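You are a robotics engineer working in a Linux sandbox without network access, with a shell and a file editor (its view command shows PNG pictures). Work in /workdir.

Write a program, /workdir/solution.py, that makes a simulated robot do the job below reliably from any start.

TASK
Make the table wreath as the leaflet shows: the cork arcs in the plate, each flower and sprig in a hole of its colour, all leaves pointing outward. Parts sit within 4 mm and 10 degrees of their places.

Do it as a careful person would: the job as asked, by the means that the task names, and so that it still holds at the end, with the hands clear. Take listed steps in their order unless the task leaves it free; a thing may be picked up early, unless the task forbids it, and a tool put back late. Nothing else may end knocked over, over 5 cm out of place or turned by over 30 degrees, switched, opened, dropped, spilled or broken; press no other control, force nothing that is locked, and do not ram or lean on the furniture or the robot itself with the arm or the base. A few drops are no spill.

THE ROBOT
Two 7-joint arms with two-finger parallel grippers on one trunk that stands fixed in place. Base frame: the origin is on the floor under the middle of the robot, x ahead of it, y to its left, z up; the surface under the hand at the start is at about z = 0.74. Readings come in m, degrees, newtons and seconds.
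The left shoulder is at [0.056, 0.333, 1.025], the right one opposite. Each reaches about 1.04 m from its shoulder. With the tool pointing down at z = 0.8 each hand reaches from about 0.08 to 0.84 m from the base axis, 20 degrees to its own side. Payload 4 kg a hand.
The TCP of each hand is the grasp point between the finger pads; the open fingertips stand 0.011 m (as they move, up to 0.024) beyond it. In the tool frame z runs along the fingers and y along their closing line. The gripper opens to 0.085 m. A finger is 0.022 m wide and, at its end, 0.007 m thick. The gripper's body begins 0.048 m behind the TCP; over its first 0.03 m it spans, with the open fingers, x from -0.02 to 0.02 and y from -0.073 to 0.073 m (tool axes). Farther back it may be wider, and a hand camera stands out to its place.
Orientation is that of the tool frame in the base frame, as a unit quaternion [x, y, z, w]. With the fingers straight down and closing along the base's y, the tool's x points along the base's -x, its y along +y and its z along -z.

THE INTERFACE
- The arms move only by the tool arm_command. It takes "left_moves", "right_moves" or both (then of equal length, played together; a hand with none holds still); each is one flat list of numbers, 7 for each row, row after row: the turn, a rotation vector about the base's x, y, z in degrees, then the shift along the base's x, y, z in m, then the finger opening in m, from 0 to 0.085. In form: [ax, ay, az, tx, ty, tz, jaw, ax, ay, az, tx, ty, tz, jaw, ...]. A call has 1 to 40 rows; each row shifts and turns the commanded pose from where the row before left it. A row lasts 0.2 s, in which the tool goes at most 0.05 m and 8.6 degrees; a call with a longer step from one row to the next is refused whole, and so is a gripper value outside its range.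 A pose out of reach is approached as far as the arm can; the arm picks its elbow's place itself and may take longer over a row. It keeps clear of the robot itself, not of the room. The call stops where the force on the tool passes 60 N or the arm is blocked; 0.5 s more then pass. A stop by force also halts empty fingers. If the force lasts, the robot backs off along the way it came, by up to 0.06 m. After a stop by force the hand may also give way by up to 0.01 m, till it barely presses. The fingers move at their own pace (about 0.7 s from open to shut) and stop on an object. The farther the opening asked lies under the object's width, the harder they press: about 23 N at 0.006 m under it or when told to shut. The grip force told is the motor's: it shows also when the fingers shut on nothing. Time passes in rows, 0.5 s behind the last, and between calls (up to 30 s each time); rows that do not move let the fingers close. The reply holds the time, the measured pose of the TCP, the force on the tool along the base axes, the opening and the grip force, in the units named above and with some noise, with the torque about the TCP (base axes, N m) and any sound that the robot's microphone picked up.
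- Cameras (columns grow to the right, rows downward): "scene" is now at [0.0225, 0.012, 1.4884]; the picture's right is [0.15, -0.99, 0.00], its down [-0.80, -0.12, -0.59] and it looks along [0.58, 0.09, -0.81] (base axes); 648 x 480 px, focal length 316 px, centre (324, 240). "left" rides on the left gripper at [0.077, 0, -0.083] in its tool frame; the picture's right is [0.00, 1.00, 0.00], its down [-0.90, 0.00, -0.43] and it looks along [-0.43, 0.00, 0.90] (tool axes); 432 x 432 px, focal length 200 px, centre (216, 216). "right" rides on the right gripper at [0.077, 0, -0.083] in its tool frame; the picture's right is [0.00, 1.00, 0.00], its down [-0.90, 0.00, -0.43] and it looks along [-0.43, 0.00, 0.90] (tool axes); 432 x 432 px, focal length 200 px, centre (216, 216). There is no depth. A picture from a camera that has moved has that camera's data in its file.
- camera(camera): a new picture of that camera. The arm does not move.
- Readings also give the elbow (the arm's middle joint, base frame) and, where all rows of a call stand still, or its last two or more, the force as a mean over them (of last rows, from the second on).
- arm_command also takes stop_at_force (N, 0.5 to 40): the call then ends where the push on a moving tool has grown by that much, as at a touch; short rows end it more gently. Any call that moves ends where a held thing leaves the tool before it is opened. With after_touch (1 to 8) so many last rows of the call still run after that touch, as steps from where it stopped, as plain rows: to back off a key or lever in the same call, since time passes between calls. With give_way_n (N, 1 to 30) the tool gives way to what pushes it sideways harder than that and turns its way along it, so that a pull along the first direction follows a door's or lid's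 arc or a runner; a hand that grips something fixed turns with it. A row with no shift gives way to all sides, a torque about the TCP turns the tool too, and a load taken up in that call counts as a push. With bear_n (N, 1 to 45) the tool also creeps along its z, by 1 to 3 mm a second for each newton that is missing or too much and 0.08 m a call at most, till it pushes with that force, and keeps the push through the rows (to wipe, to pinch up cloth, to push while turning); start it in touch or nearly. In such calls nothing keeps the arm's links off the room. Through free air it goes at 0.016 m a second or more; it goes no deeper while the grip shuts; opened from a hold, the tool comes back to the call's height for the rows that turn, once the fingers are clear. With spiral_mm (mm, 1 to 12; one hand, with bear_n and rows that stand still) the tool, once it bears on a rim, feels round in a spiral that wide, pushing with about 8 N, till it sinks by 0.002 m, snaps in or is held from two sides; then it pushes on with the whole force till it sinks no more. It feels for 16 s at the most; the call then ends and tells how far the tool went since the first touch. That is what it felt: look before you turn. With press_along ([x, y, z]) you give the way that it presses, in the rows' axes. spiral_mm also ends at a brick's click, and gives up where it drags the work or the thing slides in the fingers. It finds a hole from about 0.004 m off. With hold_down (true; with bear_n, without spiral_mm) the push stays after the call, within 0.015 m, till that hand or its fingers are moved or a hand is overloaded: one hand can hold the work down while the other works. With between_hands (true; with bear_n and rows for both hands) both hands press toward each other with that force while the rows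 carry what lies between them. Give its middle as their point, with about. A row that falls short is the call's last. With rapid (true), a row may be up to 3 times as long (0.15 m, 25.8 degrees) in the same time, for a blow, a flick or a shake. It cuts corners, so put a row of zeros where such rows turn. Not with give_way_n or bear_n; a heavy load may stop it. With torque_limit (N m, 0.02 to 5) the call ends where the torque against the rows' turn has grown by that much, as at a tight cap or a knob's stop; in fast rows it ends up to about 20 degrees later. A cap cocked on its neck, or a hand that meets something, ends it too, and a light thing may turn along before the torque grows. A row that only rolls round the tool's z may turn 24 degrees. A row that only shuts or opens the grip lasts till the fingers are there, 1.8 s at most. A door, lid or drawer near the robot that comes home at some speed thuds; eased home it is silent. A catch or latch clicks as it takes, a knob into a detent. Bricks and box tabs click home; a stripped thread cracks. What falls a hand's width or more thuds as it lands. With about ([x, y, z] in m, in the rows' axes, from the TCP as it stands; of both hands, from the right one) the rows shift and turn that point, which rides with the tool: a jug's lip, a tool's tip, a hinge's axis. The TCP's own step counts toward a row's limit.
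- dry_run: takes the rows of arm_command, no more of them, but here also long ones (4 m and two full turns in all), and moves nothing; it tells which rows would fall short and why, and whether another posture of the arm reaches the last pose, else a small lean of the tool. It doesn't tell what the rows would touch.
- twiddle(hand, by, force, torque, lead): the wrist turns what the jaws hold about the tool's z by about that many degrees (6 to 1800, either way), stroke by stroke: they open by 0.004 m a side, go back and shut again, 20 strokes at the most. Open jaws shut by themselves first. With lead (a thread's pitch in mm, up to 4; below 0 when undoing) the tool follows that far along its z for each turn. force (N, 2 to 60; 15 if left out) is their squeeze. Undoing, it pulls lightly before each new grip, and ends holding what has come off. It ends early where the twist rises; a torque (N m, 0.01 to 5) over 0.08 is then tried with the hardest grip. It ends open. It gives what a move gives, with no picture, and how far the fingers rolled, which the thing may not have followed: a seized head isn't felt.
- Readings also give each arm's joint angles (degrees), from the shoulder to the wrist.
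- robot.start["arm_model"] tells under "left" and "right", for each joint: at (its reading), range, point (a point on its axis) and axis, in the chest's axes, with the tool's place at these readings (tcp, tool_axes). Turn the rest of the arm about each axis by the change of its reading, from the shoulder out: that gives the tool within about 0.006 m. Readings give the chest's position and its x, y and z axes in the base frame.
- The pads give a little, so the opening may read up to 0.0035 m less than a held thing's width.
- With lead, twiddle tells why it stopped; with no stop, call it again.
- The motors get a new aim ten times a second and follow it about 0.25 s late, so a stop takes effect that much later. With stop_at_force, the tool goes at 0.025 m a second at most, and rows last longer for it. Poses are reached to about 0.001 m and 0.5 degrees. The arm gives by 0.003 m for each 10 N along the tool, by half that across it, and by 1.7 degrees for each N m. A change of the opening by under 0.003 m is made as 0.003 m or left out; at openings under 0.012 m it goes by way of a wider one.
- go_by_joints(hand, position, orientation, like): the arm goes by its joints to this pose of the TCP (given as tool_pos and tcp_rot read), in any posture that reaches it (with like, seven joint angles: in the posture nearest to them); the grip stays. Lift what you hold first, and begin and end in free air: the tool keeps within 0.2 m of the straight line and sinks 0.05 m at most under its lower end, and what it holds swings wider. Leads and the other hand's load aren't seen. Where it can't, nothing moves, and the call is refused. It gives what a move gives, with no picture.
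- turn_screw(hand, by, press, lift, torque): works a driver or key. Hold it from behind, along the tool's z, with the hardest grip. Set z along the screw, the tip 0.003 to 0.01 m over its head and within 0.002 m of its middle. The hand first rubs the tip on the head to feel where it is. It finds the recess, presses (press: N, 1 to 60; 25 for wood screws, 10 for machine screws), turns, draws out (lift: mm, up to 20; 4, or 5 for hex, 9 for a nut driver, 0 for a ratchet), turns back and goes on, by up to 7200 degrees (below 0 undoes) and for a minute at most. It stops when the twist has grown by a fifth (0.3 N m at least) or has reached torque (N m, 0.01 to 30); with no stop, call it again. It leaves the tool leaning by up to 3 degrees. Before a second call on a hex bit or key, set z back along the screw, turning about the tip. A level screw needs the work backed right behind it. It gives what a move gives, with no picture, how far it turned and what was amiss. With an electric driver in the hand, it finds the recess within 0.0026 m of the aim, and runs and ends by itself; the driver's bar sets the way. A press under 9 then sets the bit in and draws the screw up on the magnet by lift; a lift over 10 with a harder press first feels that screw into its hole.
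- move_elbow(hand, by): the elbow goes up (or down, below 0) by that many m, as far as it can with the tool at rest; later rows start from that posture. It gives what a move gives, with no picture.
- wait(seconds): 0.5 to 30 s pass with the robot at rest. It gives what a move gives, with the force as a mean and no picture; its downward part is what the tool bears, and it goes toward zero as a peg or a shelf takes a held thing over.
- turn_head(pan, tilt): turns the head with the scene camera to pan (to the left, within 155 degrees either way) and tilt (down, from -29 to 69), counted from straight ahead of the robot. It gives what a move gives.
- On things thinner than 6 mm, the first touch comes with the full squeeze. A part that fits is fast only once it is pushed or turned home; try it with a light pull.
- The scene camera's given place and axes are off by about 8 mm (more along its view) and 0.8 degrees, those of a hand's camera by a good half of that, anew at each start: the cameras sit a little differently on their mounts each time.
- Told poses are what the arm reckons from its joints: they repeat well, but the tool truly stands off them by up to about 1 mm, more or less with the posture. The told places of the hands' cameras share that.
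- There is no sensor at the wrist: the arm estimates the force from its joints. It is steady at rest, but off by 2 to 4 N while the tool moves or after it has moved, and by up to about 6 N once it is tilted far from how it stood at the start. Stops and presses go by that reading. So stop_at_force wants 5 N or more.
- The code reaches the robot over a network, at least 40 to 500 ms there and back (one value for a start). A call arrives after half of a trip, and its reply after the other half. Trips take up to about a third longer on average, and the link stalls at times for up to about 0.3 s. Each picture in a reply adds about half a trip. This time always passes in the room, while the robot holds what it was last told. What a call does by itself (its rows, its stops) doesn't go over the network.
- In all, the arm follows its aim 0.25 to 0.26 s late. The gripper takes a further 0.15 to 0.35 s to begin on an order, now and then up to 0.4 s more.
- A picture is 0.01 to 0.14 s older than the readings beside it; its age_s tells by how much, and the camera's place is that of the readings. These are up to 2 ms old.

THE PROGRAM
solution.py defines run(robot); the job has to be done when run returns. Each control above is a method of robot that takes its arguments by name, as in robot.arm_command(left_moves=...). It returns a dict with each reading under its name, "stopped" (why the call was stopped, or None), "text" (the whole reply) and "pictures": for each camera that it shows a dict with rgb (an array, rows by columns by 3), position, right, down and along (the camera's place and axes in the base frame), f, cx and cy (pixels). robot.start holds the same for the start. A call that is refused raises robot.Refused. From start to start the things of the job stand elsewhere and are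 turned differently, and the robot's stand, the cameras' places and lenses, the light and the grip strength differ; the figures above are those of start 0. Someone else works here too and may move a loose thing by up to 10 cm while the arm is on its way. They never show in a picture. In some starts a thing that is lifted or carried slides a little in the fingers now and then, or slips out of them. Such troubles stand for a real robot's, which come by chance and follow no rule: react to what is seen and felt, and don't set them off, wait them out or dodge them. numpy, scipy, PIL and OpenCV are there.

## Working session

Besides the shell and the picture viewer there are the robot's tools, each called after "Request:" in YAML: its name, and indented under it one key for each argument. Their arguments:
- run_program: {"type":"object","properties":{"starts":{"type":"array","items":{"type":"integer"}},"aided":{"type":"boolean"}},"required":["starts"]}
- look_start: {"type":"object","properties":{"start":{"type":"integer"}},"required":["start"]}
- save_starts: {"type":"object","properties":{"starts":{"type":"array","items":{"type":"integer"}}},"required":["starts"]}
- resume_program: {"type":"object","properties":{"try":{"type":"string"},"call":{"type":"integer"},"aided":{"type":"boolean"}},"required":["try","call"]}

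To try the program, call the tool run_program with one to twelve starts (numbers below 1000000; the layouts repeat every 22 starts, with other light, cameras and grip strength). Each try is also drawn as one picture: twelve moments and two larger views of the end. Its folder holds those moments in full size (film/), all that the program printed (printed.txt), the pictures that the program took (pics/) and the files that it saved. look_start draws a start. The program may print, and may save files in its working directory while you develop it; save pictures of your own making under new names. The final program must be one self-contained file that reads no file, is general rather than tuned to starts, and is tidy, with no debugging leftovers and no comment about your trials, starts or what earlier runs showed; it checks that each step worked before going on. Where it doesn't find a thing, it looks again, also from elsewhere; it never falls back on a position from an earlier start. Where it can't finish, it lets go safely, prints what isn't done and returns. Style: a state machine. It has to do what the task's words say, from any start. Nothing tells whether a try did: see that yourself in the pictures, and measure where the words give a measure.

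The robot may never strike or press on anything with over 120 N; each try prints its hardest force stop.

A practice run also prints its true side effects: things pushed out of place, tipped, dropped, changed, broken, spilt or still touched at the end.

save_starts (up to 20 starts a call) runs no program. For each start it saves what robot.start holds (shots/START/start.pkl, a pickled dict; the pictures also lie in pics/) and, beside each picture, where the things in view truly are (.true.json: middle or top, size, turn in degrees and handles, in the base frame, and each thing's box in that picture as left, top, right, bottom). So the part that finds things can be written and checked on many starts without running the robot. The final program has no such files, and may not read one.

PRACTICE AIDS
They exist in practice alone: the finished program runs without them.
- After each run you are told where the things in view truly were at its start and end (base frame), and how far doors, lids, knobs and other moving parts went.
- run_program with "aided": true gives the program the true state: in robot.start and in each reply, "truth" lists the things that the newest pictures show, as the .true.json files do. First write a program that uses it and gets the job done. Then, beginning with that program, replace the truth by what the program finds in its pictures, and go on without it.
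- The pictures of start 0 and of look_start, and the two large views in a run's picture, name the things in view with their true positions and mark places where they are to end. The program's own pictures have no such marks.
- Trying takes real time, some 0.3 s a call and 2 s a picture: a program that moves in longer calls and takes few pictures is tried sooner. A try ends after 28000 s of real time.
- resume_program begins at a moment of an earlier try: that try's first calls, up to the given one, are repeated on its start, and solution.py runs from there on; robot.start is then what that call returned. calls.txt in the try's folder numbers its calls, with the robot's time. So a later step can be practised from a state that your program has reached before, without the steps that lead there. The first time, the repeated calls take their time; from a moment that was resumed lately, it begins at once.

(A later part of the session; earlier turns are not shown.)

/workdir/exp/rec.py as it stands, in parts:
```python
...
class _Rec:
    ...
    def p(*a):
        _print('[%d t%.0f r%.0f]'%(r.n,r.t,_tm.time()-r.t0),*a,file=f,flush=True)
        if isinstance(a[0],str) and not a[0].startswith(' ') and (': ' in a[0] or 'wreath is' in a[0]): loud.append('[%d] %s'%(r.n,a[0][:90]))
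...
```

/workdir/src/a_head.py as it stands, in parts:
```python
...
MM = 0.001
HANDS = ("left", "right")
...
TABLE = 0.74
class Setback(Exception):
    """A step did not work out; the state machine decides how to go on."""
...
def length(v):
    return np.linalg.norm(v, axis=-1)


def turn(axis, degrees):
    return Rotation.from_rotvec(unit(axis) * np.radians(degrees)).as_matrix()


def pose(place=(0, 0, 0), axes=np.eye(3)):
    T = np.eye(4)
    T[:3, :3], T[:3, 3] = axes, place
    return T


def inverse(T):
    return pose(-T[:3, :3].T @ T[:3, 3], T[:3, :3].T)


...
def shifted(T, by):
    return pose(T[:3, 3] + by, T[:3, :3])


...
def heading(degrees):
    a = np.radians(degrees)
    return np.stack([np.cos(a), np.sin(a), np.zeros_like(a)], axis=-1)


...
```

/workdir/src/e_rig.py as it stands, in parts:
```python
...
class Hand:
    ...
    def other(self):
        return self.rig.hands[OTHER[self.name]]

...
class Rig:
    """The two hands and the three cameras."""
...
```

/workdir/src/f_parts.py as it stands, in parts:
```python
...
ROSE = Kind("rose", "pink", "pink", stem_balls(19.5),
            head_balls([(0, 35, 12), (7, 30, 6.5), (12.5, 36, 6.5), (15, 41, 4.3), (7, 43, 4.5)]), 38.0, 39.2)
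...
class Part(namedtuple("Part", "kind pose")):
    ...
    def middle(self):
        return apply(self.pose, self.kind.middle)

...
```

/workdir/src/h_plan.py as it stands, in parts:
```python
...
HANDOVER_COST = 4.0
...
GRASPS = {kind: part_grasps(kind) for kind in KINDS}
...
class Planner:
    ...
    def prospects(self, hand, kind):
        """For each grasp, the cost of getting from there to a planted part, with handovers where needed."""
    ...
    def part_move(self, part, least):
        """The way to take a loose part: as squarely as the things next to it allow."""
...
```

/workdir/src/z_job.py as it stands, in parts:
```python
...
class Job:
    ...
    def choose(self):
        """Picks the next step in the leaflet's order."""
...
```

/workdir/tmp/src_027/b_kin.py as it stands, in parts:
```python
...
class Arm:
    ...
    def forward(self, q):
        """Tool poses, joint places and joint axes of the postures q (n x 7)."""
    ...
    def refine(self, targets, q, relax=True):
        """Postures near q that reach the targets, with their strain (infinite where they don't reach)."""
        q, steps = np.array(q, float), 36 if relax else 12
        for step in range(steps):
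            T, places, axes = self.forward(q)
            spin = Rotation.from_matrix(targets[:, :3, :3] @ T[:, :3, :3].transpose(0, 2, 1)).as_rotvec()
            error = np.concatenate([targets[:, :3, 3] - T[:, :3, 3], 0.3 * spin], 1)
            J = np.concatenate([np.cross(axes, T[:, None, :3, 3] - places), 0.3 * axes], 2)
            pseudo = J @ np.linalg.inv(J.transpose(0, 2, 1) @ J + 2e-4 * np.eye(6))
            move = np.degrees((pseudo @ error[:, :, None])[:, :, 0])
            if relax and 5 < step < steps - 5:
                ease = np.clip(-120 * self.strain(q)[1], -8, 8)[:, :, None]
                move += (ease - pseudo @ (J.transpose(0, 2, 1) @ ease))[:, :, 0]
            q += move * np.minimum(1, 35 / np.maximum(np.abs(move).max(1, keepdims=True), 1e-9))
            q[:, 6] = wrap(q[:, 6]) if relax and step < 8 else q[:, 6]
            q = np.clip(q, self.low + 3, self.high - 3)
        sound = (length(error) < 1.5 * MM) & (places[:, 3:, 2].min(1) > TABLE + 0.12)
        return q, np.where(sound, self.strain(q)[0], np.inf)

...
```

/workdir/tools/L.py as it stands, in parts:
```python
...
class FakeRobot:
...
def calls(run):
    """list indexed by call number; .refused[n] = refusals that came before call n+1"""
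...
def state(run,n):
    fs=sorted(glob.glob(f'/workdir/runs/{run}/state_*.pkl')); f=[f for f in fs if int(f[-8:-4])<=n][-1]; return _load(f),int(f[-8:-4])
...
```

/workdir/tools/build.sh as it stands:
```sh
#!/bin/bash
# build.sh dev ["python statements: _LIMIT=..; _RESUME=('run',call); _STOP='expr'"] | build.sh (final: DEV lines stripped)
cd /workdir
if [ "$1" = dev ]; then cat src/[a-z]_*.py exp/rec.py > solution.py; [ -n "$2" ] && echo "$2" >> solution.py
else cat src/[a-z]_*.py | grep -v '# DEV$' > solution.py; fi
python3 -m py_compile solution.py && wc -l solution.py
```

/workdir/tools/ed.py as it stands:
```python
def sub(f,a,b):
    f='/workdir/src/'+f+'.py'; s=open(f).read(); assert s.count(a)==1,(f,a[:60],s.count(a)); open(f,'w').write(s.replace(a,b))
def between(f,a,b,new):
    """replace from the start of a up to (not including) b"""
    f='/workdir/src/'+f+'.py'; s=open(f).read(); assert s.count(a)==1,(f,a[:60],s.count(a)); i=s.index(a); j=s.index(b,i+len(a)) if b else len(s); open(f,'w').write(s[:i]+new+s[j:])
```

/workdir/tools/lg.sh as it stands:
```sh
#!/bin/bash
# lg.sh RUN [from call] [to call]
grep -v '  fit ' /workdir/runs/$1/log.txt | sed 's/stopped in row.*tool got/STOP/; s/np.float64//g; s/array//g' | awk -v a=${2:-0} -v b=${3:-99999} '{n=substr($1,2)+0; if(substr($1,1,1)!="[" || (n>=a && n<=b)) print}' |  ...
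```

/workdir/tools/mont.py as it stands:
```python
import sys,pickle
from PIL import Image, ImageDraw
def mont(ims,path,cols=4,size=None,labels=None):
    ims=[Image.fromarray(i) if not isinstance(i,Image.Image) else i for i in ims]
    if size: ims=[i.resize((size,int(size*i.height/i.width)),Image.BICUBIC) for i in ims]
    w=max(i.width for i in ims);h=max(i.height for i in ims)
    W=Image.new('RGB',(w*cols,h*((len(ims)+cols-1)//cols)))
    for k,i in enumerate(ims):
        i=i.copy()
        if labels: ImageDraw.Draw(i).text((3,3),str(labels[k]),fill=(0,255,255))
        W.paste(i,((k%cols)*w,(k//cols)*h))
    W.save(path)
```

```bash
cd /workdir && python3 - <<'E'
import sys; sys.path.insert(0,'tools')
from ed import *
between('h_plan','    def part_move(self, part, least):','    def adjusting_move','''    def part_move(self, part, least):
        """The way to take a loose part: as squarely as the things next to it allow."""
        grasps, obstacles = GRASPS[part.kind], self.bench.obstacles(part.middle, but=part)
        lowest, best = np.inf, None
        for penalty, spin, by in LEEWAY:
            if lowest < penalty + 2 * HANDOVER_COST:
                break
            thing = shifted(part.pose, by) @ pose(axes=turn(Z, spin))
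            access = np.inf if spin and part.kind.leafy else self.access(thing, grasps, obstacles, least) + penalty
            if np.min(access) < lowest:
                cost, move = self.choose(thing, grasps, access, lambda hand: self.prospects(hand, part.kind))
                if cost < lowest:
                    lowest, best = cost, move
                    told = (access[[g is move.grasp for g in grasps]].round(1), spin, (by / MM).round())  # DEV
        if best is None:
            raise Setback(f"no way to take the {part.kind.name}")
        print("  pick", best.hand.name, best.grasp.family, best.grasp.lean, round(lowest, 1), "access", *told, best.posture.round())  # DEV
        return best._replace(grasp=best.grasp._replace(tool=inverse(part.pose) @ best.target))

''')
between('h_plan','# Turns about a flower','\n\ndef make_grasp','''# What it costs that a grasp is off by a turn about a flower's stem and by a shift, the cheapest first.
LEEWAY = sorted(((abs(spin) / 5 + length(aside + lift * Z), spin, MM * (aside + lift * Z))
                 for spin in (0, -8, 8, 15) for lift in (0, 3, 6)
                 for aside in (0 * X, *(4.5 * heading(np.arange(0, 360, 45.0))))), key=lambda leeway: leeway[0])
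''')
E
python3 - <<'E'
import sys; sys.path.insert(0,'/workdir/tools')
import os; os.chdir('/workdir')
from L import *
import time
j,k=state('029_start49',718); b=j.bench
part=[p for p in b.loose_parts if p.kind is ROSE and p.middle[0]<0.3][0]
for least in (0.5,-1,-2.5):
    t=time.time(); j.planner.part_move(part,least*MM); print(time.time()-t)
E
```

```text
  pick right crown -45 19.9 access [8.5] 0 [0. 0. 6.] [ 73.  59. -23.  53.  45.  52.  14.]
10.749483585357666
  pick right crown -45 19.9 access [8.5] 0 [0. 0. 6.] [ 73.  59. -23.  53.  45.  52.  14.]
9.54552674293518
  pick right crown -45 19.9 access [8.5] 0 [0. 0. 6.] [ 73.  59. -23.  53.  45.  52.  14.]
10.789524793624878
```

```bash
cd /workdir && python3 - <<'E'
import sys; sys.path.insert(0,'tools')
from L import *
out=[]
for run in sorted(os.listdir('runs')):
    if not run.startswith(('028','029','030')): continue
    c=calls(run); rig=Rig(FakeRobot(calls('029_start49')[0][2] if run.startswith('030') else c[0][2]))
    for i,(n,kw,o) in enumerate(c):
        if n in('arm_command','go_by_joints'):
            h=kw.get('hand') or ('left' if 'left_moves' in kw else 'right'); H=rig.hands[h]
            P=H.arm.forward(o[h+'_joint angles'])[1][0]; S=H.other.arm.points[1]
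            out.append((length(P[3:]-S).min(),run,i,h,length(P[3:]-S).round(3)))
print(rig.hands['left'].arm.points, rig.hands['right'].arm.points,rig.hands['left'].arm.low,rig.hands['left'].arm.high)
out.sort(key=lambda r:r[0])
for r in out[:24]: print(r[1:])
E
```

```text
[[0.06   0.33   0.8964]
 [0.0627 0.3347 1.0248]
 [0.1469 0.2936 1.2133]
 [0.2298 0.2414 1.3996]
 [0.4203 0.3152 1.3577]
 [0.5162 0.3554 1.3375]
 [0.5168 0.3555 1.1701]] [[ 0.06   -0.33    0.8964]
 [ 0.0598 -0.3354  1.0248]
 [ 0.1296 -0.345   1.2231]
 [ 0.1962 -0.3431  1.4228]
 [ 0.3538 -0.2119  1.3851]
 [ 0.4357 -0.1476  1.3652]
 [ 0.4353 -0.1475  1.1978]] [-175. -126. -175.    2. -175. -117. -175.] [175. 126. 175. 145. 175. 117. 175.]
('030_start49', 733, 'right', array([0.38 , 0.19 , 0.122, 0.148]))
('030_start49', 718, 'right', array([0.388, 0.196, 0.124, 0.147]))
('030_start49', 719, 'right', array([0.412, 0.221, 0.144, 0.125]))
('030_start49', 734, 'right', array([0.407, 0.217, 0.143, 0.126]))
('030_start49', 750, 'right', array([0.348, 0.178, 0.142, 0.208]))
('030_start49', 731, 'right', array([0.39 , 0.206, 0.144, 0.142]))
('030_start49', 716, 'right', array([0.396, 0.211, 0.144, 0.143]))
('030_start49', 749, 'right', array([0.369, 0.196, 0.15 , 0.187]))
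('030_start49', 752, 'right', array([0.382, 0.218, 0.176, 0.17 ]))
('030_start49', 751, 'right', array([0.381, 0.215, 0.173, 0.171]))
('030_start49', 747, 'right', array([0.382, 0.228, 0.194, 0.175]))
('029_start49', 482, 'left', array([0.444, 0.255, 0.178, 0.206]))
('029_start49', 483, 'left', array([0.444, 0.255, 0.178, 0.206]))
('029_start49', 484, 'left', array([0.444, 0.255, 0.178, 0.206]))
('029_start49', 485, 'left', array([0.477, 0.295, 0.222, 0.179]))
('029_start49', 479, 'left', array([0.48 , 0.294, 0.217, 0.18 ]))
('028_start27', 722, 'left', array([0.461, 0.266, 0.181, 0.207]))
('028_start27', 569, 'left', array([0.445, 0.257, 0.181, 0.207]))
('028_start27', 570, 'left', array([0.446, 0.257, 0.182, 0.206]))
('028_start27', 726, 'left', array([0.5  , 0.309, 0.225, 0.182]))
('028_start27', 725, 'left', array([0.463, 0.267, 0.182, 0.207]))
('028_start27', 717, 'left', array([0.5  , 0.306, 0.219, 0.182]))
('028_start27', 571, 'left', array([0.446, 0.258, 0.183, 0.207]))
('028_start27', 566, 'left', array([0.475, 0.293, 0.22 , 0.183]))
```

```bash
cd /workdir && python3 - <<'E'
import sys; sys.path.insert(0,'tools')
from ed import *
sub('b_kin','''        sound = (length(error) < 1.5 * MM) & (places[:, 3:, 2].min(1) > TABLE + 0.12)
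''','''        other_shoulder = self.points[1] * (1, -1, 1)
        sound = ((length(error) < 1.5 * MM) & (places[:, 3:, 2].min(1) > TABLE + 0.12)
                 & (length(places[:, 3:] - other_shoulder).min(1) > 0.14))
''')
E
python3 - <<'E'
import sys; sys.path.insert(0,'/workdir/tools')
import os; os.chdir('/workdir')
from L import *
import time
j,k=state('029_start49',718); b=j.bench
part=[p for p in b.loose_parts if p.kind is ROSE and p.middle[0]<0.3][0]
for least in (0.5,-1,-2.5):
    t=time.time(); j.planner.part_move(part,least*MM); print(time.time()-t)
E
tools/build.sh dev "_LIMIT=1700; _STOP='job.setbacks>30 or len(job.bench.free_holes(ROSE))==0'; _RESUME=('029_start49',702)"
```

```text
  pick right crown -15 21.6 access [13.6] -8 [-4.  0.  6.] [ 40.  67. -61.  83.  92.  26. -15.]
21.479721069335938
  pick right crown -15 21.6 access [13.6] -8 [-4.  0.  6.] [ 40.  67. -61.  83.  92.  26. -15.]
22.845789194107056
  pick right crown -15 21.6 access [13.6] -8 [-4.  0.  6.] [ 40.  67. -61.  83.  92.  26. -15.]
35.18229103088379
2497 solution.py
```

Request:
resume_program:
  try: "029_start49"
  call: 702
  aided: true

```text
start 49: the program ran to its end; ended at 1887 s after 47 calls; force stops 0; side effects: none; picture: runs/031_start49/film.png
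truly, at the start (base frame, m): wreath plate middle [0.416, 0.132, 0.748], turned -90.0 degrees; cork arc middle [0.228, 0.133, 0.752], turned 91.0 degrees; cork arc middle [0.525, 0.309, 0.752], turned -1.0 degrees; cork arc middle [0.321, -0.074, 0.752], turned -169.0 degrees; cork arc middle [0.546, -0.061, 0.752], turned 177.0 degrees; paper rose middle [0.247, 0.504, 0.765], turned -177.0 degrees; paper buttercup middle [0.383, 0.506, 0.771], turned 114.0 degrees; paper buttercup middle [0.601, 0.448, 0.765], turned -157.0 degrees; paper rose middle [0.39, 0.334, 0.765], turned 29.0 degrees; paper buttercup middle [0.253, 0.578, 0.765], turned 164.0 degrees; paper rose middle [0.297, 0.353, 0.765], turned -160.0 degrees; paper rose middle [0.596, 0.556, 0.765], turned 1.0 degrees; paper buttercup middle [0.441, 0.581, 0.765], turned 88.0 degrees; leaf sprig middle [0.272, -0.15, 0.762], turned 14.0 degrees; leaf sprig middle [0.382, -0.295, 0.761], turned 74.0 degrees; leaf sprig middle [0.238, -0.274, 0.761], turned 91.0 degrees
truly, at the end (base frame, m): wreath plate middle [0.416, 0.132, 0.748], turned -90.0 degrees; cork arc middle [0.356, 0.071, 0.76], turned 136.0 degrees; cork arc middle [0.475, 0.193, 0.76], turned -45.0 degrees; cork arc middle [0.477, 0.072, 0.76], turned -135.0 degrees; cork arc middle [0.354, 0.192, 0.76], turned 46.0 degrees; paper rose middle [0.47, 0.054, 0.778], turned 73.0 degrees; paper buttercup middle [0.383, 0.506, 0.771], turned 114.0 degrees; paper buttercup middle [0.601, 0.448, 0.765], turned -157.0 degrees; paper rose middle [0.493, 0.185, 0.778], turned -24.0 degrees; paper buttercup middle [0.253, 0.578, 0.765], turned 164.0 degrees; paper rose middle [0.361, 0.21, 0.778], turned -143.0 degrees; paper rose middle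 [0.338, 0.079, 0.778], turned -81.0 degrees; paper buttercup middle [0.441, 0.581, 0.765], turned 88.0 degrees; leaf sprig middle [0.442, 0.011, 0.775], turned -77.0 degrees; leaf sprig middle [0.295, 0.106, 0.775], turned -168.0 degrees; leaf sprig middle [0.52, 0.064, 0.776], turned -34.0 degrees
[708] fetch_part: the rose is not where it was | limit real 200
```

```bash
cd /workdir && W=200 tools/lg.sh 031_start49 702 860 | grep -v 'shift\|File\|^  \|lead\|yaws\|aside\| fit ' | head -50; tools/build.sh dev "_LIMIT=1700; _STOP='job.setbacks>30'; _RESUME=('029_start44',982)"
```

```text
[702 t1740 r2] fetch_part
[708 t1761 r29] fetch_part: the rose is not where it was
[708 t1761 r30] fetch_part
[712 t1777 r68]   pick right crown -15 21.9 access [13.8] -8 [-4.  0.  6.] [ 40.  66. -60.  82.  90.  26. -14.]
[717 t1810 r90]   part rose [0.2532 0.4383 0.7601] 59 [495.     0.8    0.04] [-0.   0.  -0.5] [ 0.2 -9.5  5. ]
[725 t1824 r103]   gripped crown 0.0383 13.5 [ 0.3 -0.2 -0.2]
[726 t1826 r107] inspect
[738 t1864 r167]   held  tip [ 0.  -0.1 -0. ] [0.75 0.01] [0.01 0.01 0.01 0.02] mid [-4.7 -0.  17.9] moved [ 1.5 -2.1  0.1] [-1.4  0.3  2.8]
[738 t1864 r167] plant
[741 t1873 r178]   rings (3, 1) 5 3 [-0.1 -1.5] [ 0.3 -1.5]
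[745 t1880 r191]   over -0.4 None slide 0.0 lateral [ 0.1 -0.7  0.4] [0. 0. 0.]
[747 t1884 r196] check_planted
[749 t1886 r199]   examine (3, 1) rose [0.86 0.01] [ 0.3 -0.9  0.1] 0.0 0.0 TRUE [0.47, 0.054, 0.778] {'tilt': 0}
Traceback (most recent call last):
KeyError: 'stop condition'
[749 t1886 r200] END {'go_by_joints': (18, 107), 'camera': (13, 14), 'arm_command': (16, 35)} cpu 36
2497 solution.py
```

Request:
resume_program:
  try: "029_start44"
  call: 982
  aided: true

```text
start 44: the program ran to its end; ended at 3461 s after 356 calls; force stops 0; side effects: wr rose broken; picture: runs/032_start44/film.png
truly, at the start (base frame, m): wreath plate middle [0.475, 0.125, 0.748], turned -90.0 degrees; cork arc middle [0.352, 0.307, 0.752], turned 3.0 degrees; cork arc middle [0.534, 0.328, 0.752], turned 5.0 degrees; cork arc middle [0.367, -0.073, 0.752], turned -1.0 degrees; cork arc middle [0.572, -0.075, 0.752], turned 174.0 degrees; paper rose middle [0.35, 0.57, 0.765], turned -159.0 degrees; paper buttercup middle [0.294, 0.186, 0.765], turned -125.0 degrees; paper buttercup middle [0.666, 0.192, 0.765], turned -14.0 degrees; paper rose middle [0.624, 0.588, 0.765], turned 127.0 degrees; paper buttercup middle [0.673, 0.422, 0.765], turned -81.0 degrees; paper rose middle [0.448, 0.566, 0.765], turned 152.0 degrees; paper rose middle [0.748, 0.498, 0.765], turned -18.0 degrees; paper buttercup middle [0.402, 0.362, 0.758], turned 173.0 degrees; leaf sprig middle [0.307, -0.179, 0.762], turned 43.0 degrees; leaf sprig middle [0.308, 0.058, 0.761], turned 62.0 degrees; leaf sprig middle [0.43, -0.171, 0.768], turned 90.0 degrees
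truly, at the end (base frame, m): wreath plate middle [0.474, 0.125, 0.748], turned -90.0 degrees; cork arc middle [0.414, 0.185, 0.76], turned 45.0 degrees; cork arc middle [0.535, 0.186, 0.76], turned -45.0 degrees; cork arc middle [0.415, 0.063, 0.76], turned 136.0 degrees; cork arc middle [0.534, 0.065, 0.76], turned -135.0 degrees; paper rose middle [0.421, 0.204, 0.778], turned 18.0 degrees; paper buttercup middle [0.382, 0.143, 0.778], turned -163.0 degrees; paper buttercup middle [0.493, 0.218, 0.778], turned 85.0 degrees; paper rose middle [0.396, 0.07, 0.778], turned 131.0 degrees; paper buttercup middle [0.566, 0.107, 0.778], turned -82.0 degrees; paper rose middle [0.553, 0.179, 0.778], turned 129.0 degrees; paper rose middle [0.526, 0.047, 0.778], turned -102.0 degrees; paper buttercup middle [0.457, 0.031, 0.778], turned -156.0 degrees; leaf sprig middle [0.499, 0.004, 0.775], turned -77.0 degrees; leaf sprig middle [0.406, 0.021, 0.775], turned -125.0 degrees; leaf sprig middle [0.371, 0.193, 0.775], turned 148.0 degrees
[1024] plant: the buttercup did not go into its hole | [1045] plant: the buttercup did not go into its hole | [1066] plant: the buttercup did not go into its hole | [1083] plant: the buttercup has slid in the fingers | [1337] The wreath is made. real 1123
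```

```bash
cd /workdir && W=200 tools/lg.sh 032_start44 982 1400 | grep -v 'shift\|File\|^  \|lead\|yaws\|aside\| fit \|examine' | head -80; python3 - <<'E'
import sys; sys.path.insert(0,'tools')
from L import *
for run in ('029_start44','032_start44'):
    c=calls(run)
    for i,(n,kw,o) in enumerate(c):
        if o.get('heard'): print(run,i,n,o['heard'],[(o[h+'_opening'],o[h+'_grasp_force']) for h in HANDS])
E
cat runs/029_start44/*.txt | grep -i "side effect" | head
```

```text
[982 t2577 r0] fetch_part
[987 t2586 r14]   pick right crown -45 7.2 access [1.8] 0 [0. 0. 0.] [ 23.  68. -64.  86.  88.  26. -32.]
[992 t2602 r28]   part buttercup [0.4005 0.3506 0.7581] 90 [545.09   0.86   0.02] [-0.1  0.2 -0.2] [ 0.5  2.6 -0.6]
[997 t2611 r38]   gripped crown 0.0351 10.8 [-0.  -0.4 -0.2]
[998 t2613 r41] inspect
[1012 t2645 r93]   held  tip [-0.  -0.2 -0. ] [0.71 0.02] [0.   0.02 0.01 0.03] mid [-1.  -0.1 14.8] moved [-0.6 -0.1  0.9] [3.8 0.5 3.4]
[1012 t2645 r93] plant
[1015 t2654 r105]   rings (2, 3) 0 0 None []
[1017 t2656 r109]   rings (2, 3) 2 1 [ 1.2 -1.2] [ 1.2 -1.2]
[1024 t2667 r128]   over -1.0 None slide inf lateral [ 1.1 -0.   1. ] [0. 0. 0.]
[1024 t2667 r128] plant: the buttercup did not go into its hole
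[1025 t2670 r134] inspect
[1036 t2698 r182]   held  tip [-0.1  0.2 -0. ] [0.74 0.02] [0.02 0.   0.01 0.02] mid [ 0.4 -0.  15.9] moved [1.4 0.  1.1] [ 4.7 -1.4  4.2]
[1036 t2698 r182] plant
[1039 t2708 r196]   rings (2, 3) 1 1 [-1.6 -0.2] [-1.6 -0.2]
[1045 t2718 r213]   over -0.5 None slide inf lateral [-0.2 -0.8  0.5] [0. 0. 0.]
[1045 t2718 r213] plant: the buttercup did not go into its hole
[1046 t2720 r218] inspect
[1058 t2756 r273]   held  tip [-0.  -0.2  0. ] [0.73 0.01] [0.01 0.02 0.02 0.  ] mid [ 1.1  0.  16.5] moved [0.8 0.  0.6] [-13.7  -0.9 -14.1]
[1058 t2756 r273] plant
[1062 t2773 r293]   rings (2, 3) 1 1 [ 1. -0.] [ 1. -0.]
[1066 t2780 r307]   over -1.2 None slide inf lateral [ 0.1 -0.2  1.2] [0. 0. 0.]
[1066 t2780 r307] plant: the buttercup did not go into its hole
[1067 t2782 r311] inspect
[1079 t2821 r366]   held  tip [-0.   0.2  0. ] [0.77 0.01] [0.01 0.01 0.01 0.  ] mid [ 1.2  0.  16.4] moved [ 0.  0. -0.] [-10.8   0.5 -10.7]
[1079 t2821 r366] plant
[1083 t2838 r387] plant: the buttercup has slid in the fingers
[1083 t2838 r388] inspect
[1095 t2874 r433]   held  tip [-0.   0.2  0. ] [0.8  0.01] [0.01 0.01 0.01 0.01] mid [ 3.2 -0.  21.4] moved [ 2.  -0.1  5. ] [-11.5  -1.1 -11.9]
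[1095 t2874 r434] plant
[1099 t2889 r454]   rings (2, 3) 1 1 [ 0.1 -0.1] [ 0.1 -0.1]
[1103 t2896 r467]   over -1.2 None slide 0.0 lateral [-0.2  0.   1.2] [0. 0. 0.]
[1105 t2900 r473] check_planted
[1107 t2902 r475] fetch_part
[1113 t2920 r491]   pick left crown 0 0.5 access [0.] 0 [0. 0. 0.] [-20.  55. -28.  61.  24.  70.  88.]
[1117 t2929 r498]   part buttercup [0.672  0.4214 0.7748] 0 [529.57   0.86   0.  ] [ 0.2 -0.2  0.3] [ 0. -0.  0.]
[1123 t2939 r507]   gripped crown 0.0356 13.5 [-0.1  0.   0.2]
[1124 t2942 r510] inspect
[1132 t2968 r544]   held  tip [0.2 0.4 0. ] [0.53 0.01] [0.01 0.   0.01 0.03] mid [ 0.3  0.  12.2] moved [ 0.4 -0.1 -1.5] [ -1.4  -0.9 -14.7]
[1132 t2968 r544] plant
[1135 t2975 r553]   rings (3, 3) 1 1 [ 0.7 -1. ] [ 0.7 -1. ]
[1140 t2983 r564]   over -0.8 None slide 0.0 lateral [ 0.2 -0.1  0.8] [0. 0. 0.]
[1142 t2987 r570] check_planted
[1144 t2989 r573] review
[1158 t3024 r610] survey
[1191 t3110 r696]   survey [0.4732 0.1246] 0.744693764429246 0 2 [1, 1, 0]
[1191 t3110 r696] fetch_part
[1196 t3131 r719]   pick left leaf 25 5.8 access [0.6] 0 [0. 0. 0.] [ 31.  49. -30.  80.  58.  48. -64.]
[1201 t3147 r734]   part sprig [ 0.6204 -0.0853  0.7495] 78 [432.08   0.68   0.1 ] [ 0.1 -0.1 -0.2] [-0.2  0.   0.4]
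[1205 t3154 r741]   gripped leaf 0.0036 30.6 [ 0.3 -0.  -0.1]
[1206 t3157 r744] hand_over
[1206 t3157 r747]   handover stem 150 6.8 6.5 [ -4.  44. -36.  90. -27.  52.  14.] [-14.  28. -37.  93. -11.  61.  43.]
[1212 t3171 r768]   held  tip [0. 0. 0.] [0.45 0.14] [0.03 0.36] mid [ 13.3 -17.2  43. ] moved [ 1.   0.3 -1.5] [-0.2 -0.7  0.2]
[1219 t3183 r782]   gripped stem 0.0056 33.5 [ 0.1  0.3 -0. ]
[1221 t3187 r788] hand_over
[1222 t3189 r794]   handover crown 0 2.1 0.9 [-27.  57. -40.  91. -35.  67.  67.] [-27.  75. -37. 101. -62.  66.  44.]
[1224 t3197 r805]   REFUSED go_by_joints it found no way there; nothing moved
[1227 t3202 r814]   held  tip [0. 0. 0.] [0.78 0.03] [0.02 0.04] mid [17.6 -0.7 47.7] moved [ 0.6 -0.6  2.1] [ 1.1  0.2 -1. ]
[1234 t3214 r827]   gripped crown 0.0172 35.0 [ 0.1 -0.4 -0.1]
[1236 t3217 r832] inspect
[1246 t3245 r872]   held  tip [ 0.1 -0.   0. ] [0.54 0.08] [0.09 0.02 0.04 0.1 ] mid [ 1.8 -0.3 18.2] moved [ 1.5 -0.1  1.3] [ 0.3 -2.3  0.9]
[1246 t3245 r872] plant
[1249 t3253 r881]   rings (3, 2) 2 2 [-0.3  0.1] [-0.4  0.3]
[1253 t3260 r897]   over 0.6 STOP slide 0.0 lateral [ 0.7 -0.4 -0.6] [0. 0. 0.]
[1255 t3264 r903] check_planted
[1257 t3266 r906] fetch_part
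[1263 t3283 r922]   pick right stem 180 4.8 access [0.] 0 [0. 0. 0.] [  9.  37. -39. 104.  30.  49.  27.]
[1266 t3290 r927]   part rose [ 0.4157 -0.0817  0.7513] 180 [662.84   0.76   0.03] [ 0.   0.  -0.2] [-0.   0.1  0. ]
[1270 t3297 r933]   gripped stem 0.0056 31.9 [0.1 0.  0.3]
[1271 t3299 r936] hand_over
[1271 t3299 r939]   handover crown -15 2.0 0.4 [-33.  65. -30. 121. -81.  63. -32.] [-25.  65. -47.  88. -37.  63.  94.]
[1277 t3321 r968]   held  tip [0. 0. 0.] [0.69 0.01] [0.02 0.01] mid [ 3.2  0.3 39.8] moved [ 3.3  0.2 -7.9] [-0.5 -7.1  0. ]
[1277 t3321 r968] hand_over
[1279 t3328 r978]   handover crown 0 1.8 0.2 [-32.  65. -31. 121. -82.  62. -32.] [-23.  65. -36.  93. -53.  67.  21.]
[1284 t3337 r991]   held  tip [0. 0. 0.] [0.72 0.01] [0.02 0.  ] mid [-0.3  0.5 45.9] moved [-3.5  0.2  6.1] [-0.5 -0.  -0.1]
[1284 t3337 r991] hand_over
[1285 t3342 r999]   handover crown 0 1.7 0.2 [-33.  65. -31. 121. -81.  63. -32.] [-23.  64. -36.  94. -53.  66.  21.]
[1290 t3351 r1011]   held  tip [0. 0. 0.] [0.72 0.01] [0.01 0.01] mid [ 0.6  0.4 43.4] moved [ 0.9 -0.1 -2.6] [ 0.1  2.  -0. ]
[1299 t3366 r1027]   gripped crown 0.0384 13.1 [-0.2  0.1 -0.7]
[1301 t3369 r1031] inspect
029_start44 723 go_by_joints thud [(0.0349, 0.0), (0.0853, 0.0)]
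029_start44 990 go_by_joints thud [(0.0853, 0.0), (0.0491, 0.0)]
```

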